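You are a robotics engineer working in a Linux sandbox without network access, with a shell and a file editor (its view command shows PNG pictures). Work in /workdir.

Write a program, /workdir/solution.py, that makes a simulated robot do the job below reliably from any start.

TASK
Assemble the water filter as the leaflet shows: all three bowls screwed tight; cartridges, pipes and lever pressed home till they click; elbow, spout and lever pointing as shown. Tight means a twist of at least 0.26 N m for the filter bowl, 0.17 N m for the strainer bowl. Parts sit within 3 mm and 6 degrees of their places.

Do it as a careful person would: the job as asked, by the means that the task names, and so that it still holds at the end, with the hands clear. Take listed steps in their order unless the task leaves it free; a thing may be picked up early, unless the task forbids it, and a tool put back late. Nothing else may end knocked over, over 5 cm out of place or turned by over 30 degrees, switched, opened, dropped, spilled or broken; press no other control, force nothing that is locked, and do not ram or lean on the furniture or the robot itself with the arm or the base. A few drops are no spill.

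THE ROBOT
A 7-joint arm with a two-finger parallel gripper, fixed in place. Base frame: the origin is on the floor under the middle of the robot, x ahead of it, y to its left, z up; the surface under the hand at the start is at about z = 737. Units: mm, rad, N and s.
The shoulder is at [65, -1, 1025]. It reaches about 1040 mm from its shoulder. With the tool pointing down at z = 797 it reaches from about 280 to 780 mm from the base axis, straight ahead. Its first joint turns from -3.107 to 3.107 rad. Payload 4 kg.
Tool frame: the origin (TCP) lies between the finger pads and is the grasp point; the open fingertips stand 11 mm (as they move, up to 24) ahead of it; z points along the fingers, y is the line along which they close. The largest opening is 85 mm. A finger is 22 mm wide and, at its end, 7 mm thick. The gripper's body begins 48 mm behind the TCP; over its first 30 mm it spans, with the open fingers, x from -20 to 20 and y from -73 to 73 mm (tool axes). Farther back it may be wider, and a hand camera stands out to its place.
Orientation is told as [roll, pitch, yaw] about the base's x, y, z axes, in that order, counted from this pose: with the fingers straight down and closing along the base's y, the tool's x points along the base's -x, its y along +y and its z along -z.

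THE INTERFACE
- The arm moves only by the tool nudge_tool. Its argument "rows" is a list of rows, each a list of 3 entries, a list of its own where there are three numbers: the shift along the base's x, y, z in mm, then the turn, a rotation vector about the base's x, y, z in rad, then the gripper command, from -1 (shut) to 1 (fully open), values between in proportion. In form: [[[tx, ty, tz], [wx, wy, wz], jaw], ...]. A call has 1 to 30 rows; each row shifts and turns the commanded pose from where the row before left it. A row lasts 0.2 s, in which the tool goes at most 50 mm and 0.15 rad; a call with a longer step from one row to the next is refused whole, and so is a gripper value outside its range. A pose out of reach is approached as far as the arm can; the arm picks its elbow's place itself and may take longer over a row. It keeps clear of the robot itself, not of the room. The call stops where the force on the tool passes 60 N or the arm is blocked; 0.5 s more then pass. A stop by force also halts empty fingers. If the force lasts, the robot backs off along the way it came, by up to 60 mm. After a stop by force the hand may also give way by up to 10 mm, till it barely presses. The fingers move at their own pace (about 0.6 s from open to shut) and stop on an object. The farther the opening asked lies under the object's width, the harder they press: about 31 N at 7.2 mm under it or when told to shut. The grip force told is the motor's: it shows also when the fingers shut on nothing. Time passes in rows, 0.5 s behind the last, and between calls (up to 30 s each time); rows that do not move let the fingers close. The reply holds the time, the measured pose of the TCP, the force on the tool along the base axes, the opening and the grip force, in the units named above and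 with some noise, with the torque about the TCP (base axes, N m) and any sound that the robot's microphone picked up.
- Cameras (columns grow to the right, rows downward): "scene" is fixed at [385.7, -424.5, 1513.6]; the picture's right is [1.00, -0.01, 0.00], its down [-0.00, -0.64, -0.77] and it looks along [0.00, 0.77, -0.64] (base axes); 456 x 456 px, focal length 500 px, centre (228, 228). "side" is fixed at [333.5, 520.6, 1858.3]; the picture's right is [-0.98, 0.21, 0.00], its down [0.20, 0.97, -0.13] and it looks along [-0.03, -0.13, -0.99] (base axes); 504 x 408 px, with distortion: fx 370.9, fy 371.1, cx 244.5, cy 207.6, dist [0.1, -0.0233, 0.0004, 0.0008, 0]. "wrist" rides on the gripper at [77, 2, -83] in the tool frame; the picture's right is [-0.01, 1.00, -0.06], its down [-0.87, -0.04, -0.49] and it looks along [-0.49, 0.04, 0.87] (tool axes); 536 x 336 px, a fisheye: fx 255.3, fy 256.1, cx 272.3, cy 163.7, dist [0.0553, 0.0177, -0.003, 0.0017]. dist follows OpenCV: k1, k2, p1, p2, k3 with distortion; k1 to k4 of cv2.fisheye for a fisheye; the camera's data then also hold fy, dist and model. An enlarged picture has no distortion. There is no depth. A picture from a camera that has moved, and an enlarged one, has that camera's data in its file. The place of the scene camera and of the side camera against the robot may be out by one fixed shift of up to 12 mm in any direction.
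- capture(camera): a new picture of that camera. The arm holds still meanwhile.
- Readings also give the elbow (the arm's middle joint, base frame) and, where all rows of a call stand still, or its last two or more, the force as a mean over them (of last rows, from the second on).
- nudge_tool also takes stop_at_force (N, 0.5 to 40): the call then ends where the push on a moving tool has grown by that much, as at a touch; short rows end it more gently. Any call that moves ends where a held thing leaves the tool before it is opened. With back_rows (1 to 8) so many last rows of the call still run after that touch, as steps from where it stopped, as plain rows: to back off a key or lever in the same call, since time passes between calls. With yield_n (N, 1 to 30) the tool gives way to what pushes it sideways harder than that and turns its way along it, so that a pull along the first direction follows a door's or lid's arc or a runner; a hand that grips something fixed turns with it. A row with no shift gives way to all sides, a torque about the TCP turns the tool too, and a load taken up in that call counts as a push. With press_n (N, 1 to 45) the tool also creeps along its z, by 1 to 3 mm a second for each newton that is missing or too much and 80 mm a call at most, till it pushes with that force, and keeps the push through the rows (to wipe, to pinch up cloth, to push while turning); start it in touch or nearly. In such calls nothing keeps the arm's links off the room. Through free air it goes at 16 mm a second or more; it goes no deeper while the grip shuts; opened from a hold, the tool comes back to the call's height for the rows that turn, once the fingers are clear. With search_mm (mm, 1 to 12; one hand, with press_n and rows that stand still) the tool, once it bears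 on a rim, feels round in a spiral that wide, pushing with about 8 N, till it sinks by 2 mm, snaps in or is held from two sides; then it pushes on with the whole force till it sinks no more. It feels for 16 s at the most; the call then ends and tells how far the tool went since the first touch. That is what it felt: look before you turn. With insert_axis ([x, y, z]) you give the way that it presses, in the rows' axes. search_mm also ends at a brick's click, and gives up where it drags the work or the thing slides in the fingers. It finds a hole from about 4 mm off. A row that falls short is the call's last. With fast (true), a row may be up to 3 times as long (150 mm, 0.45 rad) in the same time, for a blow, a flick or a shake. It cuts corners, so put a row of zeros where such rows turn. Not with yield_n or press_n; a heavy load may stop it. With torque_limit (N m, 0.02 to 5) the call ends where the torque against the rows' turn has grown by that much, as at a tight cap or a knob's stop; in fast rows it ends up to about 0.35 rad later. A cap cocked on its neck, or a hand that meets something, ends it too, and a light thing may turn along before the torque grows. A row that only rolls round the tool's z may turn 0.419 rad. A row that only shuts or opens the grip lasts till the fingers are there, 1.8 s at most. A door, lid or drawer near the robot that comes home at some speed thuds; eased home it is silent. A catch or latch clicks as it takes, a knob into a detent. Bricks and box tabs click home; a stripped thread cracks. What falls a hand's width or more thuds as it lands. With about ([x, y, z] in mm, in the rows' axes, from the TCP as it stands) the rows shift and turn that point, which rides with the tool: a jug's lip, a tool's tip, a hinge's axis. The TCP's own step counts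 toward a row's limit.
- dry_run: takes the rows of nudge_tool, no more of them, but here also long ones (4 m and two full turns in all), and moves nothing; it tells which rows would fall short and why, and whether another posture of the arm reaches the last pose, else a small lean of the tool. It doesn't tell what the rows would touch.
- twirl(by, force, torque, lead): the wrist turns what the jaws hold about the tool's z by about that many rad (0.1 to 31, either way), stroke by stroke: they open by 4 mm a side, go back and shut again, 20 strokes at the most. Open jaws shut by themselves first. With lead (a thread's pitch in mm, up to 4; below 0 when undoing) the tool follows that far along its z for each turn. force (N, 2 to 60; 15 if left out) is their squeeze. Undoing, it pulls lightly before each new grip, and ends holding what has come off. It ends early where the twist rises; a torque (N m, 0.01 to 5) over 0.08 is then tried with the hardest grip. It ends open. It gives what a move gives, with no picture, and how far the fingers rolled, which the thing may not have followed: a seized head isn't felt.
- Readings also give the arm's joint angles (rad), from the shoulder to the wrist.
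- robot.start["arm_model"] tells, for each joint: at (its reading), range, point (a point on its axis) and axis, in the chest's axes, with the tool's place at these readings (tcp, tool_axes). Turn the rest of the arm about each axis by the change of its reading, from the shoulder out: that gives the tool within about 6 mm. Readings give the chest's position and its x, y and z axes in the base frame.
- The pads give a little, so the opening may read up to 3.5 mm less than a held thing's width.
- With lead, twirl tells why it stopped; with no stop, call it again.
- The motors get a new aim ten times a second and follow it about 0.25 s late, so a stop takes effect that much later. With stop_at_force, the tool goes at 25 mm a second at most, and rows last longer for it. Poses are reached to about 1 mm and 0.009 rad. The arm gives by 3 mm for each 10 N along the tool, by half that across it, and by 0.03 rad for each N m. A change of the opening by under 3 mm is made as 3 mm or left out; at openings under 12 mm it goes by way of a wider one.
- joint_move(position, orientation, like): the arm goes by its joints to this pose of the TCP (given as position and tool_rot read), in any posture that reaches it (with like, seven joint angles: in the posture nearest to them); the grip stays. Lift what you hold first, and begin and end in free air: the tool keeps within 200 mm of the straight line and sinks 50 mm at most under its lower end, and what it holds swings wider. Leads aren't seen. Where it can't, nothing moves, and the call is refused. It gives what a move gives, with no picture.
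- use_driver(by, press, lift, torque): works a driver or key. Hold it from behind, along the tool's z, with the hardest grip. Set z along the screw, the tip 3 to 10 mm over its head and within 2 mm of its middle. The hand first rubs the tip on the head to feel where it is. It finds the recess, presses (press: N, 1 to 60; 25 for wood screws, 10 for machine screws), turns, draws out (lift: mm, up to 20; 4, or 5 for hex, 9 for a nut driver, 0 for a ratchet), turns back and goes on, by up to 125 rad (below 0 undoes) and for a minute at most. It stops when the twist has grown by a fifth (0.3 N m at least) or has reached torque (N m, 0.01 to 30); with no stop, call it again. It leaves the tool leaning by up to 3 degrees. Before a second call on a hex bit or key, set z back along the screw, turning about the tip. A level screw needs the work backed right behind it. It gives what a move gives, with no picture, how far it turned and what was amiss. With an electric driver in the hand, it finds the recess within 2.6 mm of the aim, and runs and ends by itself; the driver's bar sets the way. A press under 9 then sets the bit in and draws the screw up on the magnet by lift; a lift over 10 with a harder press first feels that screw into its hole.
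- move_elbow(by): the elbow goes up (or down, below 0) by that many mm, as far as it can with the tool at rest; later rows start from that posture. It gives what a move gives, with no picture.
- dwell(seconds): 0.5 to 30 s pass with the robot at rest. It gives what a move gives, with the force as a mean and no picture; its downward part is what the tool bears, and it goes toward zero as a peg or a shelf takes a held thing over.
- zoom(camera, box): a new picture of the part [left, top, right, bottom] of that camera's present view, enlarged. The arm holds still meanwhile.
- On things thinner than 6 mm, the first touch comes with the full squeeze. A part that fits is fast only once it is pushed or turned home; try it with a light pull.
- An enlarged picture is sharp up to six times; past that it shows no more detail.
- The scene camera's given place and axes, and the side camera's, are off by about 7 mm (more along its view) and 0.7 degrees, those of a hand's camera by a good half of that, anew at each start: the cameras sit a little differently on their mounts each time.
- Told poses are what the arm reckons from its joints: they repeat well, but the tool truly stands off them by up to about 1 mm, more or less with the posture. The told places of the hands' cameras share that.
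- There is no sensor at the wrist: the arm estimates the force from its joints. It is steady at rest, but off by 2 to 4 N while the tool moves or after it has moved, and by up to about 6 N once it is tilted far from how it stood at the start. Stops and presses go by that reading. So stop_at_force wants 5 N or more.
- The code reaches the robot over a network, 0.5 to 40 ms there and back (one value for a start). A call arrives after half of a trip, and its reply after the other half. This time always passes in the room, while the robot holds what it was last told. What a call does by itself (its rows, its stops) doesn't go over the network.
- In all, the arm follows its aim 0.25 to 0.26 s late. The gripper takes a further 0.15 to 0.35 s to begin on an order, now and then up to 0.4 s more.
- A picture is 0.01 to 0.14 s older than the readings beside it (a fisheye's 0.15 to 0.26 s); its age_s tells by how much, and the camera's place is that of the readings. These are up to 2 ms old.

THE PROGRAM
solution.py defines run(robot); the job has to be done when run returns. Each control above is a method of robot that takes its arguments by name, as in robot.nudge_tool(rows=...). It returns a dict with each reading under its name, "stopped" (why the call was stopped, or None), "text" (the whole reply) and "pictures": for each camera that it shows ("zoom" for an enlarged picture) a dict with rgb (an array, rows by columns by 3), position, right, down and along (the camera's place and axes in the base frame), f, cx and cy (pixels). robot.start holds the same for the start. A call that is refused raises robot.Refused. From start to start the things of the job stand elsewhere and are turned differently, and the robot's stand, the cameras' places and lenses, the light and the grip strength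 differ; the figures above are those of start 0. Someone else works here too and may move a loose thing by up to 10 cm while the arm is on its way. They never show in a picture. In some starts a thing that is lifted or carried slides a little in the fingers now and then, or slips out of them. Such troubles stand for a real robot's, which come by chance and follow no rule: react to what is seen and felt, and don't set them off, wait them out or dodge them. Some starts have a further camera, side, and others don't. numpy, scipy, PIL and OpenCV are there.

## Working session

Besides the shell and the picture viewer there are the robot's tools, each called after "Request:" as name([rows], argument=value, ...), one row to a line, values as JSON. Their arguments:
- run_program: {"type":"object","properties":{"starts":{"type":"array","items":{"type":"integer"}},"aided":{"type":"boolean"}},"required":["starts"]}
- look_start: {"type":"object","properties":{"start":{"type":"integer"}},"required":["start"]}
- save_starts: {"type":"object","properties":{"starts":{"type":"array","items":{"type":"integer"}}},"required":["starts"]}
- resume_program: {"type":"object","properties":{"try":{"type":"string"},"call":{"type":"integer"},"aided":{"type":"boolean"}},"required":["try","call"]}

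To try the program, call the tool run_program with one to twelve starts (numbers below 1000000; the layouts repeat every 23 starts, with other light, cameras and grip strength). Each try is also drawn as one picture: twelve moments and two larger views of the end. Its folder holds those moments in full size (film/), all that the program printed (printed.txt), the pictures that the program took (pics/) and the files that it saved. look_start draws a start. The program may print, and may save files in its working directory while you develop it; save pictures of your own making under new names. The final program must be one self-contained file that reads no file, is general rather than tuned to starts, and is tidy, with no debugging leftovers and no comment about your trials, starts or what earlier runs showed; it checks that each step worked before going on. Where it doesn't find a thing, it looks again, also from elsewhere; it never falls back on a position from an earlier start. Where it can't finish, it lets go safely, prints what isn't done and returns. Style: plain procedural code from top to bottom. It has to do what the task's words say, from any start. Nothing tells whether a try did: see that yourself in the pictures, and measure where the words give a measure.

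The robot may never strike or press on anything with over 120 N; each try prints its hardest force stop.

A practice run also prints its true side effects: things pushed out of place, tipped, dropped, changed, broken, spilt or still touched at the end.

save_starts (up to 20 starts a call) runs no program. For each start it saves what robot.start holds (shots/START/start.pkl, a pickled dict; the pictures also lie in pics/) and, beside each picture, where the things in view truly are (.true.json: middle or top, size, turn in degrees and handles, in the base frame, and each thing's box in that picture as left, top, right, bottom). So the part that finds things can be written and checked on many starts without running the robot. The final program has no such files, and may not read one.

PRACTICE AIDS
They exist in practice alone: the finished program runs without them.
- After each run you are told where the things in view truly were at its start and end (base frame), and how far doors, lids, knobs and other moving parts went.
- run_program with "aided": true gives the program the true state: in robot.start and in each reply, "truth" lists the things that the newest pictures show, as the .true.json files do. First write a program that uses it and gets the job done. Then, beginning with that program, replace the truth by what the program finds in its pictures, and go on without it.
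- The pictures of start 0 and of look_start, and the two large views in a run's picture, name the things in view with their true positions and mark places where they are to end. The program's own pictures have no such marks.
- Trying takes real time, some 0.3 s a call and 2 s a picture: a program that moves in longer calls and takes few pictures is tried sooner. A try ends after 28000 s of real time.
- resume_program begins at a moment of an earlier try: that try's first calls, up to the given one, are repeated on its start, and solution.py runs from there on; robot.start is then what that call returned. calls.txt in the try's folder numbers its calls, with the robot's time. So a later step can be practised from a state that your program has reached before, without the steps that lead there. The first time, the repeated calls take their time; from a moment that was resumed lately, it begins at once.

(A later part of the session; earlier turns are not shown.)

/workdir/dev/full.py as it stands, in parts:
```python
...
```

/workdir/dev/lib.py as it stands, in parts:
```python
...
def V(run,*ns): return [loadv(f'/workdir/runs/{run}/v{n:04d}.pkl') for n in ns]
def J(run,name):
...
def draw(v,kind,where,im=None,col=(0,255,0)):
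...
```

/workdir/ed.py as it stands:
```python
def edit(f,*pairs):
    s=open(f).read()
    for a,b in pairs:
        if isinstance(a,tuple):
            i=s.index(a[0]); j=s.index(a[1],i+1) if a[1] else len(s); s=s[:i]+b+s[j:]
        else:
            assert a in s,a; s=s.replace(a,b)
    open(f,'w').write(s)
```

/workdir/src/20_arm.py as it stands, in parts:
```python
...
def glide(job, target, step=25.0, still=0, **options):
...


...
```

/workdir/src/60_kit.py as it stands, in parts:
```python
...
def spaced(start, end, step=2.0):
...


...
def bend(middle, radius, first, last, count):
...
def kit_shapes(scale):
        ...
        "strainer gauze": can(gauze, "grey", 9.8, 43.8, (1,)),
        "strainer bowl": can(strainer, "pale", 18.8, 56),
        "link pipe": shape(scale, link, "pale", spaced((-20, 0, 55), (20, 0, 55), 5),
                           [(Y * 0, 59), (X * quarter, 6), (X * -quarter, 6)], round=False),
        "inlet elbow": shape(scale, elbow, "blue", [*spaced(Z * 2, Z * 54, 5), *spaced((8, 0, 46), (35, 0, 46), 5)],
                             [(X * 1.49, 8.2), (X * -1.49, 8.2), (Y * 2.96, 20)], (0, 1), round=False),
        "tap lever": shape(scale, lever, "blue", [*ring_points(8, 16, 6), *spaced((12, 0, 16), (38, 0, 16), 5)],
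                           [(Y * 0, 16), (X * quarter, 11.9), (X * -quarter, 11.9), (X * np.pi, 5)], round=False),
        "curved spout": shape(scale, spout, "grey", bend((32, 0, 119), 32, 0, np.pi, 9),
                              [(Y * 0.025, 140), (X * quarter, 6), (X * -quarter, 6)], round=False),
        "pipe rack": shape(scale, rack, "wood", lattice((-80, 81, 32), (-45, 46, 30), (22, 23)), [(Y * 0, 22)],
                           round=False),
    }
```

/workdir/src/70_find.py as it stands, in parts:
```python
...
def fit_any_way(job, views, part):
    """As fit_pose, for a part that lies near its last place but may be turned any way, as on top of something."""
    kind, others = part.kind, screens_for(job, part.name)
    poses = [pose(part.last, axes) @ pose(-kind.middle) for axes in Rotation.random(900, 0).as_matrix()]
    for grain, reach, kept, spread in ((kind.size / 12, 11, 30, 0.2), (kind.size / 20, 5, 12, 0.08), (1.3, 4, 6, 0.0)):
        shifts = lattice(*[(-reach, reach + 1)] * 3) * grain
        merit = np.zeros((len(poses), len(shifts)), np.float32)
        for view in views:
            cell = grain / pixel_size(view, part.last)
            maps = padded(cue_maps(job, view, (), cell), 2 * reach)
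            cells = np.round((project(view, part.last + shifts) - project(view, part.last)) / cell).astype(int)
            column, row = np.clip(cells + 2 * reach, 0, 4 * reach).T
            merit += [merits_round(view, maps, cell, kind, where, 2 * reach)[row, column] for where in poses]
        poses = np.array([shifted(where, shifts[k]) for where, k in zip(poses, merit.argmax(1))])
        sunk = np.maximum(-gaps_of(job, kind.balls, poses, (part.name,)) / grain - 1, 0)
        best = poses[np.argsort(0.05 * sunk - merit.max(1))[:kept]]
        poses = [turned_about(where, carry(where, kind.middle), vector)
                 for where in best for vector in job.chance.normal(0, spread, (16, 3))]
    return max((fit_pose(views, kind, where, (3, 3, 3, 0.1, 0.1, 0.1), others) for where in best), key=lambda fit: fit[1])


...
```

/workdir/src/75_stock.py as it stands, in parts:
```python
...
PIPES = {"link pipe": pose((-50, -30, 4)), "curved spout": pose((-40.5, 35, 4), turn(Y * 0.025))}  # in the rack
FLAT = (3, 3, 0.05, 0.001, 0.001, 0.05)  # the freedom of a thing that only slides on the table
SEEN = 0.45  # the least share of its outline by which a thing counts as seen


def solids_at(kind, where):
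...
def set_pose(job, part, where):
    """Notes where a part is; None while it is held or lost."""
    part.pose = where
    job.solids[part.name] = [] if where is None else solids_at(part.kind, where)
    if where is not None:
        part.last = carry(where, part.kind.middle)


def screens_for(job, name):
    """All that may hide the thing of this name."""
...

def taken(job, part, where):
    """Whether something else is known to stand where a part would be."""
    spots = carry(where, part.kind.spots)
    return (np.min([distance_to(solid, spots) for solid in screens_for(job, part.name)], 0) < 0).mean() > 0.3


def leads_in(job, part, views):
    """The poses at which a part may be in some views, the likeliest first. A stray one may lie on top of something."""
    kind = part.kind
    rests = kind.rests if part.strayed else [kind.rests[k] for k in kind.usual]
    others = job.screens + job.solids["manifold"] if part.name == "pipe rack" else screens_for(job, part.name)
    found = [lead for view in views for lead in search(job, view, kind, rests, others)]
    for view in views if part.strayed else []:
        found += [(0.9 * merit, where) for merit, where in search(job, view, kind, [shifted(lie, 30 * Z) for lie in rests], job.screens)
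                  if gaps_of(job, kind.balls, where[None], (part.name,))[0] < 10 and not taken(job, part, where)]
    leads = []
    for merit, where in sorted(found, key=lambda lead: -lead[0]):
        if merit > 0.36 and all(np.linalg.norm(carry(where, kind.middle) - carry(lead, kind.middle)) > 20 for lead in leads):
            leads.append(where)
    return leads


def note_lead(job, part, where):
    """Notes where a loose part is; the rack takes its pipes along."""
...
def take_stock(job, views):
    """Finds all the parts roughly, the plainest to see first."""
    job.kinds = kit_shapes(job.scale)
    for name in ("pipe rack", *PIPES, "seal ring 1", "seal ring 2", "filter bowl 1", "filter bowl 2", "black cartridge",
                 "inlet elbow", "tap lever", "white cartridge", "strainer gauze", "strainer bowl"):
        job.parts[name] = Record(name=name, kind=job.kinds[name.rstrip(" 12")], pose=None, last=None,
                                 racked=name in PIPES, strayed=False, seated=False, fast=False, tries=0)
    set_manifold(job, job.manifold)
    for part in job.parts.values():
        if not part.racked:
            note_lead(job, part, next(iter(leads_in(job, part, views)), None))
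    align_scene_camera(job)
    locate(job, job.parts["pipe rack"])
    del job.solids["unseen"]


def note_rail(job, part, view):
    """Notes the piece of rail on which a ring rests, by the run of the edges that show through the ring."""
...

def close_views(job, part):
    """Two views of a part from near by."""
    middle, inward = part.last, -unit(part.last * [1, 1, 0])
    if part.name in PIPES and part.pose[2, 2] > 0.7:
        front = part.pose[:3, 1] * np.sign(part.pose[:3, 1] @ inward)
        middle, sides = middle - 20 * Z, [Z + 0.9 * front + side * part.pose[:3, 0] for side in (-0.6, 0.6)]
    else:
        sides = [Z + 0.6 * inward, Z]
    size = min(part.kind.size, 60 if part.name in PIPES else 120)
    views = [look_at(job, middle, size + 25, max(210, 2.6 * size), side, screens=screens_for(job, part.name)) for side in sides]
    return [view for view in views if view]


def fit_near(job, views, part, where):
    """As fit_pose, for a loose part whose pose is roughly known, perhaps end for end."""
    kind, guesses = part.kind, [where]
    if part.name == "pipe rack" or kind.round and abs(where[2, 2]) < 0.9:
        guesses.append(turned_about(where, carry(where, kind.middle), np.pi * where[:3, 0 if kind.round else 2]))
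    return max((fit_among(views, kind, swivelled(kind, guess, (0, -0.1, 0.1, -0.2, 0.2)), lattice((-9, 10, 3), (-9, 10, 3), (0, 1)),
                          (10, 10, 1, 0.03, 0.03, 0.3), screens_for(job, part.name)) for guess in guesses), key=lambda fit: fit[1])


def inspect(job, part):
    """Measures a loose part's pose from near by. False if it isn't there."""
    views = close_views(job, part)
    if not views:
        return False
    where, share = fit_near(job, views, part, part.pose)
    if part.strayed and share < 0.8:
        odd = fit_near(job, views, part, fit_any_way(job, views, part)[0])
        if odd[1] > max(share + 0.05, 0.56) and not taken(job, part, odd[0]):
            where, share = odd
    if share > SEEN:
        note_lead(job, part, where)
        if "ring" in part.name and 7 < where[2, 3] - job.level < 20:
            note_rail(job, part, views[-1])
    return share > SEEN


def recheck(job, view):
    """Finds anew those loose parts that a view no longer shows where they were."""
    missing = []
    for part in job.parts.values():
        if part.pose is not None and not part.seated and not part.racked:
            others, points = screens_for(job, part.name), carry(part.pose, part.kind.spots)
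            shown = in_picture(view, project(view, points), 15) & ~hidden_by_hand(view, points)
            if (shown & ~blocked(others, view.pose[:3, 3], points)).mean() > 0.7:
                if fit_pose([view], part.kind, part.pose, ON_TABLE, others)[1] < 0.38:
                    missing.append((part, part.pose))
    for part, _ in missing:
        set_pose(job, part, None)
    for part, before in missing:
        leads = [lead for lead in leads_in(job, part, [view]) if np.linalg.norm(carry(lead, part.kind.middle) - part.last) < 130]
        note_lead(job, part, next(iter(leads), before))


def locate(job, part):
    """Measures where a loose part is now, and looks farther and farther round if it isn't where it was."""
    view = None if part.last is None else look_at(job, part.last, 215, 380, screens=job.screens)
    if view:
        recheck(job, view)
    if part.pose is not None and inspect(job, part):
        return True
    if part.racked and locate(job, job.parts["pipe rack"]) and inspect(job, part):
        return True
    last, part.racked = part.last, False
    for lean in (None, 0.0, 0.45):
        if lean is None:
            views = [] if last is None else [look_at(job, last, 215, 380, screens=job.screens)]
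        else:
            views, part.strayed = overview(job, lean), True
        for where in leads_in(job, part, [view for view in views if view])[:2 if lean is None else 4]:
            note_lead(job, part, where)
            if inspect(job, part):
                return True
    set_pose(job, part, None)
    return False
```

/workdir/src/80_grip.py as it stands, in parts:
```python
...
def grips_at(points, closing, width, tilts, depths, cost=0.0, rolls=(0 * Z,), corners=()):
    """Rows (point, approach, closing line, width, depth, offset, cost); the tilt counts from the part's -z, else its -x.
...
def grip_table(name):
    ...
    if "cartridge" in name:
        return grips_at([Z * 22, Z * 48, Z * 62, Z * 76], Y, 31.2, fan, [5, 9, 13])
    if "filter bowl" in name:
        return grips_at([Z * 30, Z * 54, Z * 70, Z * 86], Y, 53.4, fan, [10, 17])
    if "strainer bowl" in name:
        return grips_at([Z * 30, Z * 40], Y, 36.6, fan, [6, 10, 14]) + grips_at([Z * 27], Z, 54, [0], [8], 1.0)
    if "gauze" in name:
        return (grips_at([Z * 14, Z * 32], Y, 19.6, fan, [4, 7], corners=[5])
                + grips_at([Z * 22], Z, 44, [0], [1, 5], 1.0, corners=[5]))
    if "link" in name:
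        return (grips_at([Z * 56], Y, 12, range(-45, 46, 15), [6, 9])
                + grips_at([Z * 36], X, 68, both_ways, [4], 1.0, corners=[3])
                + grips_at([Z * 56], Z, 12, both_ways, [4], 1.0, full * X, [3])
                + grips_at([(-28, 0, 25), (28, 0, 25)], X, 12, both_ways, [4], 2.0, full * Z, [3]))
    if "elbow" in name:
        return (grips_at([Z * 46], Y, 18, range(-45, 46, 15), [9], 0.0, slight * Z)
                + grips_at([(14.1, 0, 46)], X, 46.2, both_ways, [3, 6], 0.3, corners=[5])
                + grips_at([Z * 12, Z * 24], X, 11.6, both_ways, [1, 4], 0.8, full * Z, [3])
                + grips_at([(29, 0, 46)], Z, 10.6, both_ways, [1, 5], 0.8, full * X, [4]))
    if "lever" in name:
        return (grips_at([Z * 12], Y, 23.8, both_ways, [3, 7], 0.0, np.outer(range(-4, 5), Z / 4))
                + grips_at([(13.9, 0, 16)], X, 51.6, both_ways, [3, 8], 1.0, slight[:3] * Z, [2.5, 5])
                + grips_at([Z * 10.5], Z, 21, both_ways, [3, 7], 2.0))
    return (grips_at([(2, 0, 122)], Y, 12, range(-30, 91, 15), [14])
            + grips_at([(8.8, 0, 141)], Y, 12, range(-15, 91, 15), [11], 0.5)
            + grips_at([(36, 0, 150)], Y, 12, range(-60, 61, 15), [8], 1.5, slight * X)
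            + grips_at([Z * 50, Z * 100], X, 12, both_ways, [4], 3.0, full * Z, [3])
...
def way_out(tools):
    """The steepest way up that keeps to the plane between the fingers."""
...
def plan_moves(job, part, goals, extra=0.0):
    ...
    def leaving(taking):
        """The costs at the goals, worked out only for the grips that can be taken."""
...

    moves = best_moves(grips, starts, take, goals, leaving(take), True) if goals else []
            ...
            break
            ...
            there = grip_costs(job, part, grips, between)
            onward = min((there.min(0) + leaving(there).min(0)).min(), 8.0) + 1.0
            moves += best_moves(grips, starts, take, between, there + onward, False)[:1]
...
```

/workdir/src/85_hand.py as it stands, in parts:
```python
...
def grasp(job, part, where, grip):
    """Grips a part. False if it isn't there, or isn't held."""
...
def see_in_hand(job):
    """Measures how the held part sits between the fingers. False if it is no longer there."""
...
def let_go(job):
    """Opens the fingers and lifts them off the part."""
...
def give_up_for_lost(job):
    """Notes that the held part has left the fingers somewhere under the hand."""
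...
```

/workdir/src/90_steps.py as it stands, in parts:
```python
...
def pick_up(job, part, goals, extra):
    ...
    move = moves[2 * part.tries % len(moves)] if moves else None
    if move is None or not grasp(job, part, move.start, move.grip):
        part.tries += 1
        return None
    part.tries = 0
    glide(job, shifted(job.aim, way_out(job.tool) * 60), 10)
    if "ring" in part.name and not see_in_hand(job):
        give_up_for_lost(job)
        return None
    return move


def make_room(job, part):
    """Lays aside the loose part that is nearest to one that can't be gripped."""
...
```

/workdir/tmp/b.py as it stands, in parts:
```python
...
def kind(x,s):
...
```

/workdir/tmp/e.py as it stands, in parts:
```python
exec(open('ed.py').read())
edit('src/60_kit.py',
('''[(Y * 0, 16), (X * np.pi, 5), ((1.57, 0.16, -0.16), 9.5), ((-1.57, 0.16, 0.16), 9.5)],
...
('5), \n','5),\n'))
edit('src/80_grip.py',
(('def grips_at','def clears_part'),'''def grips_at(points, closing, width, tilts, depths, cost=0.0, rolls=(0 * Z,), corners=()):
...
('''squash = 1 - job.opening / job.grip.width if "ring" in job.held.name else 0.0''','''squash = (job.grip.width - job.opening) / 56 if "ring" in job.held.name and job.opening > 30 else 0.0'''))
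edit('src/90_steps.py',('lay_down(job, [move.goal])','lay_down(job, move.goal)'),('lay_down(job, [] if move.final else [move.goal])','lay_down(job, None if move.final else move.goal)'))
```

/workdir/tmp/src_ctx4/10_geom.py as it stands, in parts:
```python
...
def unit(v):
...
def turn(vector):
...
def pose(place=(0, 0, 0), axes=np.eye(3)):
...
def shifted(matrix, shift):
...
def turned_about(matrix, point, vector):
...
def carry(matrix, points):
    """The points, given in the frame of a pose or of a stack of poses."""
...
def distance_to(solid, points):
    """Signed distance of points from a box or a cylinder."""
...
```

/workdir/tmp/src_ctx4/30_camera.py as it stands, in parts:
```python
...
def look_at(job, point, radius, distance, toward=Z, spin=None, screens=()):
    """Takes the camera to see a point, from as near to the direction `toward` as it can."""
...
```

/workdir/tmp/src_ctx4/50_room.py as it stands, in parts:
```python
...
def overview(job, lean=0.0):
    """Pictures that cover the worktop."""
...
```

```bash
cd /workdir && python - <<'E'
exec(open('ed.py').read())
edit('src/60_kit.py',
('''"grey", bend((32, 0, 119), 32, 0, np.pi, 9),
                              [(Y * 0.025, 140),''','''"grey", [*spaced(Z * 25, Z * 115, 10), *bend((32, 0, 119), 32, 0, np.pi, 9)],
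                              [(Y * 0.025, 105.3),'''))
edit('src/70_find.py',
('''    poses = [pose(part.last, axes) @ pose(-kind.middle) for axes in Rotation.random(900, 0).as_matrix()]
    for grain, reach, kept, spread in ((kind.size / 12, 11, 30, 0.2), (kind.size / 20, 5, 12, 0.08), (1.3, 4, 6, 0.0)):
''','''    tilted = [turn(job.chance.normal(0, 0.18, 3)) @ turn(Z * yaw) @ lie[:3, :3]
              for lie in kind.rests for yaw in np.arange(0, 2 * np.pi, 0.025)]
    poses = [pose(part.last, axes) @ pose(-kind.middle) for axes in (*tilted, *Rotation.random(900, 0).as_matrix())]
    rounds = ((kind.size / 13, 11, 30, 0.2), (kind.size / 20, 5, 12, 0.08), (max(kind.size / 45, 1.3), 4, 6, 0.0))
    for grain, reach, kept, spread in rounds:
'''))
edit('src/75_stock.py',
('''FLAT = (3, 3,''','''ARCHES = {"link pipe": np.array([0, 0, 35]), "curved spout": np.array([32, 0, 117])}  # what shows of them standing
FLAT = (3, 3,'''),
('''counts as seen
''','''counts as seen
SURE = 0.62  # the share at which there is no need to look elsewhere
'''),
(('def taken(','def leads_in'),'''def taken(job, part, where):
    """Whether something else is known to stand where a part would be."""
    points = carry(where, part.kind.balls[:, :3])
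    depths = [distance_to(solid, points) for solid in screens_for(job, part.name) + job.solids["leaflet"]]
    return not part.racked and (np.min(depths, 0) < -1).mean() > 0.3


'''),
('''racked=name in PIPES, strayed=False, seated=False, fast=False, tries=0)''','''racked=name in PIPES, strayed=False, seated=False, fast=False, tries=0, blanks=[])'''),
(('def close_views(','def fit_near'),'''def close_views(job, part):
    """Views of a part from near by: two, or three of a stray one."""
    middle, size, inward = part.last, part.kind.size, -unit(part.last * [1, 1, 0])
    sides = [Z + 0.6 * np.cross(Z, inward)] * (part.strayed and not part.seated) + [Z + 0.6 * inward, Z]
    if part.name in PIPES and part.pose[2, 2] > 0.7:
        front = part.pose[:3, 1] * np.sign(part.pose[:3, 1] @ inward)
        middle, size = carry(part.pose, ARCHES[part.name] * job.scale), 60
        sides = [Z + 0.9 * front + side * part.pose[:3, 0] for side in (-0.6, 0.6)]
    views = [look_at(job, middle, size + 25, max(210, 2.6 * size), side, screens=screens_for(job, part.name)) for side in sides]
    return [view for view in views if view]


'''),
(('def inspect(','def recheck'),'''def inspect(job, part, sightings):
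    """Measures a loose part's pose from near by, and adds it to the sightings if it is seen. True if it is plain to see.

    A sighting counts for less where grips have come up blank.
    """
    views = close_views(job, part)
    if not views:
        return False
    where, share = fit_near(job, views, part, part.pose)
    if part.strayed and share < 0.8:
        odd = fit_near(job, views, part, fit_any_way(job, views, part)[0])
        if odd[1] > max(share + 0.05, 0.55) and not taken(job, part, odd[0]):
            where, share = odd
    if share < SEEN:
        return False
    note_lead(job, part, where)
    if "ring" in part.name and 7 < where[2, 3] - job.level < 20:
        note_rail(job, part, views[-1])
    sightings.append((share - 0.06 * sum(np.linalg.norm(blank - part.last) < 25 for blank in part.blanks), where))
    return sightings[-1][0] > SURE


'''),
(('def locate(',None),'''def locate(job, part):
    """Measures where a loose part is now, and looks farther and farther round if it isn't where it was."""
    last, sightings = part.last, []
    view = None if last is None else look_at(job, last, 215, 380, screens=job.screens)
    if view:
        recheck(job, view)
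    if part.pose is not None and inspect(job, part, sightings):
        return True
    if part.racked and locate(job, job.parts["pipe rack"]) and (inspect(job, part, sightings) or sightings):
        return True
    part.racked = False
    for lean in (None, 0.0, 0.45):
        if lean is None:
            views = [] if last is None else [look_at(job, last, 215, 380, screens=job.screens)]
        else:
            views, part.strayed = overview(job, lean), True
        for where in leads_in(job, part, [view for view in views if view])[:2 if lean is None else 4]:
            note_lead(job, part, where)
            if inspect(job, part, sightings):
                return True
    note_lead(job, part, max(sightings, key=lambda sighting: sighting[0], default=(0, None))[1])
    return part.pose is not None


'''),
('''    """Notes where a part is; None while it is held or lost."""
''','''    """Notes where a part is; None while it is held or lost. A ring is the same either way up."""
    if where is not None and "ring" in part.name and where[2, 2] < 0:
        where = turned_about(where, carry(where, part.kind.middle), np.pi * where[:3, 0])
'''))
edit('src/80_grip.py',
("grips_at([Z * 22], Z, 44, [0], [1, 5], 1.0","grips_at([Z * 22], Z, 44, [0], [2, 5], 1.0"),
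("both_ways, [1, 4], 0.8","both_ways, [3, 4.5], 0.8"),("both_ways, [1, 5], 0.8","both_ways, [3, 5], 0.8"),
("leaving(there).min(0)).min(), 8.0) + 1.0","leaving(there).min(0)).min(), job.chance.uniform(8, 11)) + 1.0"))
edit('src/90_steps.py',
('''    if move is None or not grasp(job, part, move.start, move.grip):
        part.tries += 1
        return None
    part.tries = 0
    glide(job, shifted(job.aim, way_out(job.tool) * 60), 10)
    if "ring" in part.name and not see_in_hand(job):
        give_up_for_lost(job)
        return None
    return move
''','''    if move is None or not grasp(job, part, move.start, move.grip):
        part.tries += 1
        part.blanks.append(part.last)
        return None
    lifted = glide(job, shifted(job.aim, way_out(job.tool) * 60), 10, stop_at_force=9)
    if (not lifted or "ring" in part.name) and not see_in_hand(job):
        give_up_for_lost(job)
    elif not lifted:
        let_go(job)
    part.tries, part.blanks = (0, []) if job.held else (part.tries + 1, part.blanks)
    return move if job.held else None
'''))
E
sed -i 's/for p in job.parts.values(): p.kind=job.kinds\[p.name.rstrip(. 12.)\];/& p.blanks=[];/' dev/lib.py; grep -n blanks dev/lib.py; cat dev/harness.py | cut -c1-230
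```

```text
12:    for p in job.parts.values(): p.kind=job.kinds[p.name.rstrip(' 12')]; p.blanks=[]; set_pose(job,p,p.pose)
# ---- development harness
import pickle, time
np.set_printoptions(precision=2, suppress=True, linewidth=170)
_LOG = open('log.txt', 'w')
_N = [0, 0]; _FITS = open('fits.pkl', 'wb')
TRUTH = {}
def log(*a):
    print(*a, file=_LOG, flush=True)
_enlarge = enlarge
def enlarge(job, camera, middle, half):
    v = _enlarge(job, camera, middle, half)
    v.n = _N[0]
    d = dict(vars(v)); d['rgb'] = cv2.imencode('.png', v.rgb)[1]; d['camera'] = camera; d['truth'] = TRUTH.get('last')
    d['tag'] = '/'.join(f.name for f in traceback.extract_stack()[-5:-2])
    pickle.dump(d, open('v%04d.pkl' % _N[0], 'wb'))
    return v
class Spy:
    def __init__(s, robot):
        s.r = robot; s.start = robot.start; s.Refused = robot.Refused
    def __getattr__(s, name):
        def call(**kw):
            t = time.time()
            try:
                r = getattr(s.r, name)(**kw)
            except s.Refused as e:
                log('   REFUSED', name, e); raise
            _N[0] += 1
            TRUTH['last'] = r.get('truth')
            o = {k: v for k, v in kw.items() if k not in ('rows', 'camera', 'box')}
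            if name == 'joint_move': o = 'dq=%.2f dp=%s' % (np.abs(np.array(kw['like']) - r['joint angles']).max(), (np.array(r['position']) - kw['position']).round(1))
            if 'position' in r:
                known = ('clock', 'position', 'tool_rot', 'wrist_force', 'moment', 'width', 'gripper_force', 'joint angles', 'elbow', 'chest', 'joints allow', 'mean force')
                extra = [l for l in r['text'].split('\n') if not l.startswith(known)]
                log('   #%d %s n=%d %s t=%.0f p=%s F=%s M=%s w=%s g=%s q3=%.2f q7=%.2f %s (%.1fs)' % (_N[0], name[:5], len(kw.get('rows', [])), o or '', r['clock'], r['position'], r.get('mean force', r['wrist_force']), r['moment']
            else:
                log('   #%d %s %s' % (_N[0], name, r['text'] if name != 'zoom' else ''))
            return r
        return call
import sys, base64, zlib, traceback
def _fitter(fn):
    def fit(views, kind, guess, *a, **k):
        w, q = fn(views, kind, guess, *a, **k)
        f = sys._getframe(1); who = f.f_code.co_name
        g = guess if isinstance(guess, np.ndarray) else guess[0]
        if who not in ('search', 'fit_among') and not (who == 'recheck' and q > 0.5):
            log('  fit %s%s v%s q=%.2f d=%s rot=%s' % (who, ' ' + f.f_locals['part'].name if who == 'recheck' else '', [v.n for v in views], q, (carry(w, kind.middle) - carry(g, kind.middle)).round(1), difference(g, w)[1].round(2)
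            pickle.dump((who, [v.n for v in views], guess if isinstance(guess, np.ndarray) else guess[0], w, q), _FITS); _FITS.flush()
            for v in views:
                if q < getattr(v, 'best', 0): continue
                v.best = q; im = v.rgb[..., ::-1].copy()
                for p in project(v, carry(w, outline(kind, w, v.pose[:3, 3])[0])): cv2.circle(im, tuple(int(c) for c in np.clip(p * 8, -9e4, 9e4)), 8, (0, 255, 0), -1, cv2.LINE_AA, 3)
                cv2.imwrite('f%04d.jpg' % v.n, im)
        return w, q
    return fit
fit_pose, fit_among = _fitter(fit_pose), _fitter(fit_among)
def _traced(fn):
    def call(job, *a, **k):
        r = fn(job, *a, **k); n = fn.__name__; part = a[0] if a and hasattr(a[0], 'name') else None
        s = r if isinstance(r, (bool, np.bool_, type(None), str, float)) else 'ok'
        if n == 'plan_moves': s = [(round(float(m.cost), 1), 'tilt %.0f w %.0f' % (np.degrees(angle_between(m.grip.hold[:3, 2], -Z)), m.grip.width), m.final) for m in r[:1]]
        if n == 'examine' and part.pose is not None:
            w = inverse(job.manifold) @ part.pose; s = '%s off %s foot %.1f tilt %.1f yaw %.1f' % (r, (w[:2, 3] / job.scale - a[1].place).round(1), w[2, 3] / job.scale, np.degrees(angle_between(w[:3, 2], Z)), np.degrees(bearing(w[
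        if n == 'clear_sweep': s = '%.2f' % r[1]
        if n == 'put_on_seat' and job.held: s = '%s foot %s' % (r, ((inverse(job.manifold) @ held_pose(job))[:3, 3] / job.scale - [*a[0].place, 0]).round(1))
        if not (n in _QUIET and s is not None and s): log('>', n, part.name if part else '', s, '@%d' % _N[0])
        return r
    return call
_QUIET = ('travel', 'look_at', 'hover', 'inspect', 'reach_for', 'locate', 'grasp', 'see_in_hand', 'track_manifold', 'find_manifold', 'measure_manifold')
for _n in _QUIET + ('plan_moves', 'examine', 'put_on_seat', 'lay_down', 'refind_manifold', 'give_up_for_lost', 'screw_tight', 'point_and_press', 'push_from_above', 'make_room', 'press', 'clear_sweep'):
    if _n in globals(): globals()[_n] = _traced(globals()[_n])
def checkpoint(job, name):
    d = {k: v for k, v in vars(job).items() if k not in ('robot', 'reply')}
    d['lenses'] = {k: dict(c, rgb=np.zeros(c['rgb'].shape, 'u1')) for k, c in d['lenses'].items()}
    open('c_%s.pkl' % name, 'wb').write(pickle.dumps((_N[0], d))); log('== checkpoint', name, _N[0], 'real %.0f' % (time.time() - _T0))
_T0 = time.time()
def resumed(robot):
    n, d = pickle.loads(zlib.decompress(base64.b64decode(STATE)))
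    job = Record(**d); job.robot = Spy(robot); _N[0] = n
    job.kinds = kit_shapes(job.scale)
    for p in job.parts.values(): p.kind = job.kinds[p.name.rstrip(' 12')]
    rest(job)
    return job
def peek(job, name, near=None):
    if TRUTH.get('last') is None: return
    job.robot.capture(camera='scene')
    for t in TRUTH['last'] or []:
        if t['name'] in name and (near is None or np.linalg.norm(near - t['centre']) < 50): log('  TRUE', t['name'], (carry(inverse(job.manifold), t['centre']) / job.scale).round(1), 'foot %.1f' % ((t['foot_top_z'][0] - job.level)
```

```bash
cd /workdir && cat runs/01[789]*/log.txt | grep -o "\[['\"].*" | sed -E 's/[0-9]+(\.[0-9]+)?/N/g' | cut -c1-200 | sort | uniq -c | sort -rn | head -24
```

```text
    317 ['stops so far: N, the hardest at N N'] (Ns)
    158 ['stopped in row N: the torque grew by the amount asked; the commanded pose is now the measured one'] (Ns)
     74 ["stopped in row N: the force on the tool changed by as much as was asked; the commanded pose now lies on the row's line, as far along as the tool got"] (Ns)
     56 ['heard: snap'] (Ns)
     41 ['stops so far: N'] (Ns)
     40 ['heard: snap', "stopped in row N: the force on the tool changed by as much as was asked; the commanded pose now lies on the row's line, as far along as the tool got"] (Ns)
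     27 ['heard: thud'] (Ns)
     19 ["out of reach, approached as far as the arm can: row N (row N: the arm would meet the robot's body; short by N mm and N rad)"] (Ns)
      6 ['heard: thud, thud'] (Ns)
      5 ['stopped in row N: the held thing left the tool; the commanded pose is now the measured one'] (Ns)
      4 ['the tool went since the first touch: [-N, N, -N]', 'stopped in row N: it sank and bears again, or is held from two sides; the commanded pose is now the measured one'] (Ns)
      3 ['the tool went since the first touch: [-N, -N, -N]'] (Ns)
      3 ['the tool went since the first touch: [-N, -N, -N]', 'stopped in row N: it sank and bears again, or is held from two sides; the commanded pose is now the measured one'] (Ns)
      3 ['heard: thud', 'stopped: the held thing left the tool; the commanded pose is now the measured one'] (Ns)
      3 ['heard: snap', 'stops so far: N, the hardest at N N', "stopped in row N: the force on the tool changed by as much as was asked; the commanded pose now lies on the row's line, as far along as the tool
      2 ['the tool went since the first touch: [N, N, -N]'] (Ns)
      2 ['the tool went since the first touch: [-N, N, -N]'] (Ns)
      2 ['the tool went since the first touch: [-N, -N, N]'] (Ns)
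      2 ['heard: thud', 'stopped in row N: the held thing left the tool; the commanded pose is now the measured one'] (Ns)
      1 ['the tool went since the first touch: [N, -N, -N]'] (Ns)
      1 ['the tool went since the first touch: [N, -N, -N]', 'stopped in row N: it sank and bears again, or is held from two sides; the commanded pose is now the measured one'] (Ns)
      1 ['stops so far: N, the hardest at N N', 'stopped: the force on the tool passed its limit at N N (the readings are from after the stop); the commanded pose is now the measured one'] (Ns)
      1 ['stops so far: N, the hardest at N N', 'stopped in row N: the force on the tool passed its limit at N N (the readings are from after the stop); the commanded pose is now the measured one'] (Ns)
      1 ['stops so far: N', 'stopped: the arm was blocked (hand on something outside); the commanded pose is now the measured one'] (Ns)
```

```bash
cd /workdir && python - <<'E'
exec(open('ed.py').read())
edit('src/90_steps.py',
('''    lifted = glide(job, shifted(job.aim, way_out(job.tool) * 60), 10, stop_at_force=9)
''','''    low = job.tool
    lifted = glide(job, shifted(job.aim, way_out(low) * 60), 10, stop_at_force=12)
'''),
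('''    elif not lifted:
        let_go(job)
''','''    elif not lifted:
        glide(job, low, stop_at_force=9)
        let_go(job)
'''))
E
cat > tmp/t_sp.py <<'E'
exec(open('/workdir/dev/lib.py').read())
job=J('019_start9','11'); part=job.parts['curved spout']; part.racked=False; part.strayed=True
vs=V('019_start9',1942,1975,1978); part.last=carry(job.manifold,np.array([245,-10,19.])*job.scale)+[20,-25,0]
t=time.time(); w,q=fit_any_way(job,vs,part); print(q,time.time()-t); w,q=fit_near(job,vs,part,w); print(q,taken(job,part,w))
Image.fromarray(np.hstack([draw(v,part.kind,w) for v in vs])).save('/workdir/tmp/a.png')
E
OMP_NUM_THREADS=1 python tmp/t_sp.py && ./build.sh dev/harness.py dev/full.py && python -c "import ast;ast.parse(open('solution.py').read())"
```

```text
0.8525109555780073 11.060546159744263
0.8536140172266461 False
2208 solution.py
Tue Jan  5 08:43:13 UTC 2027
```

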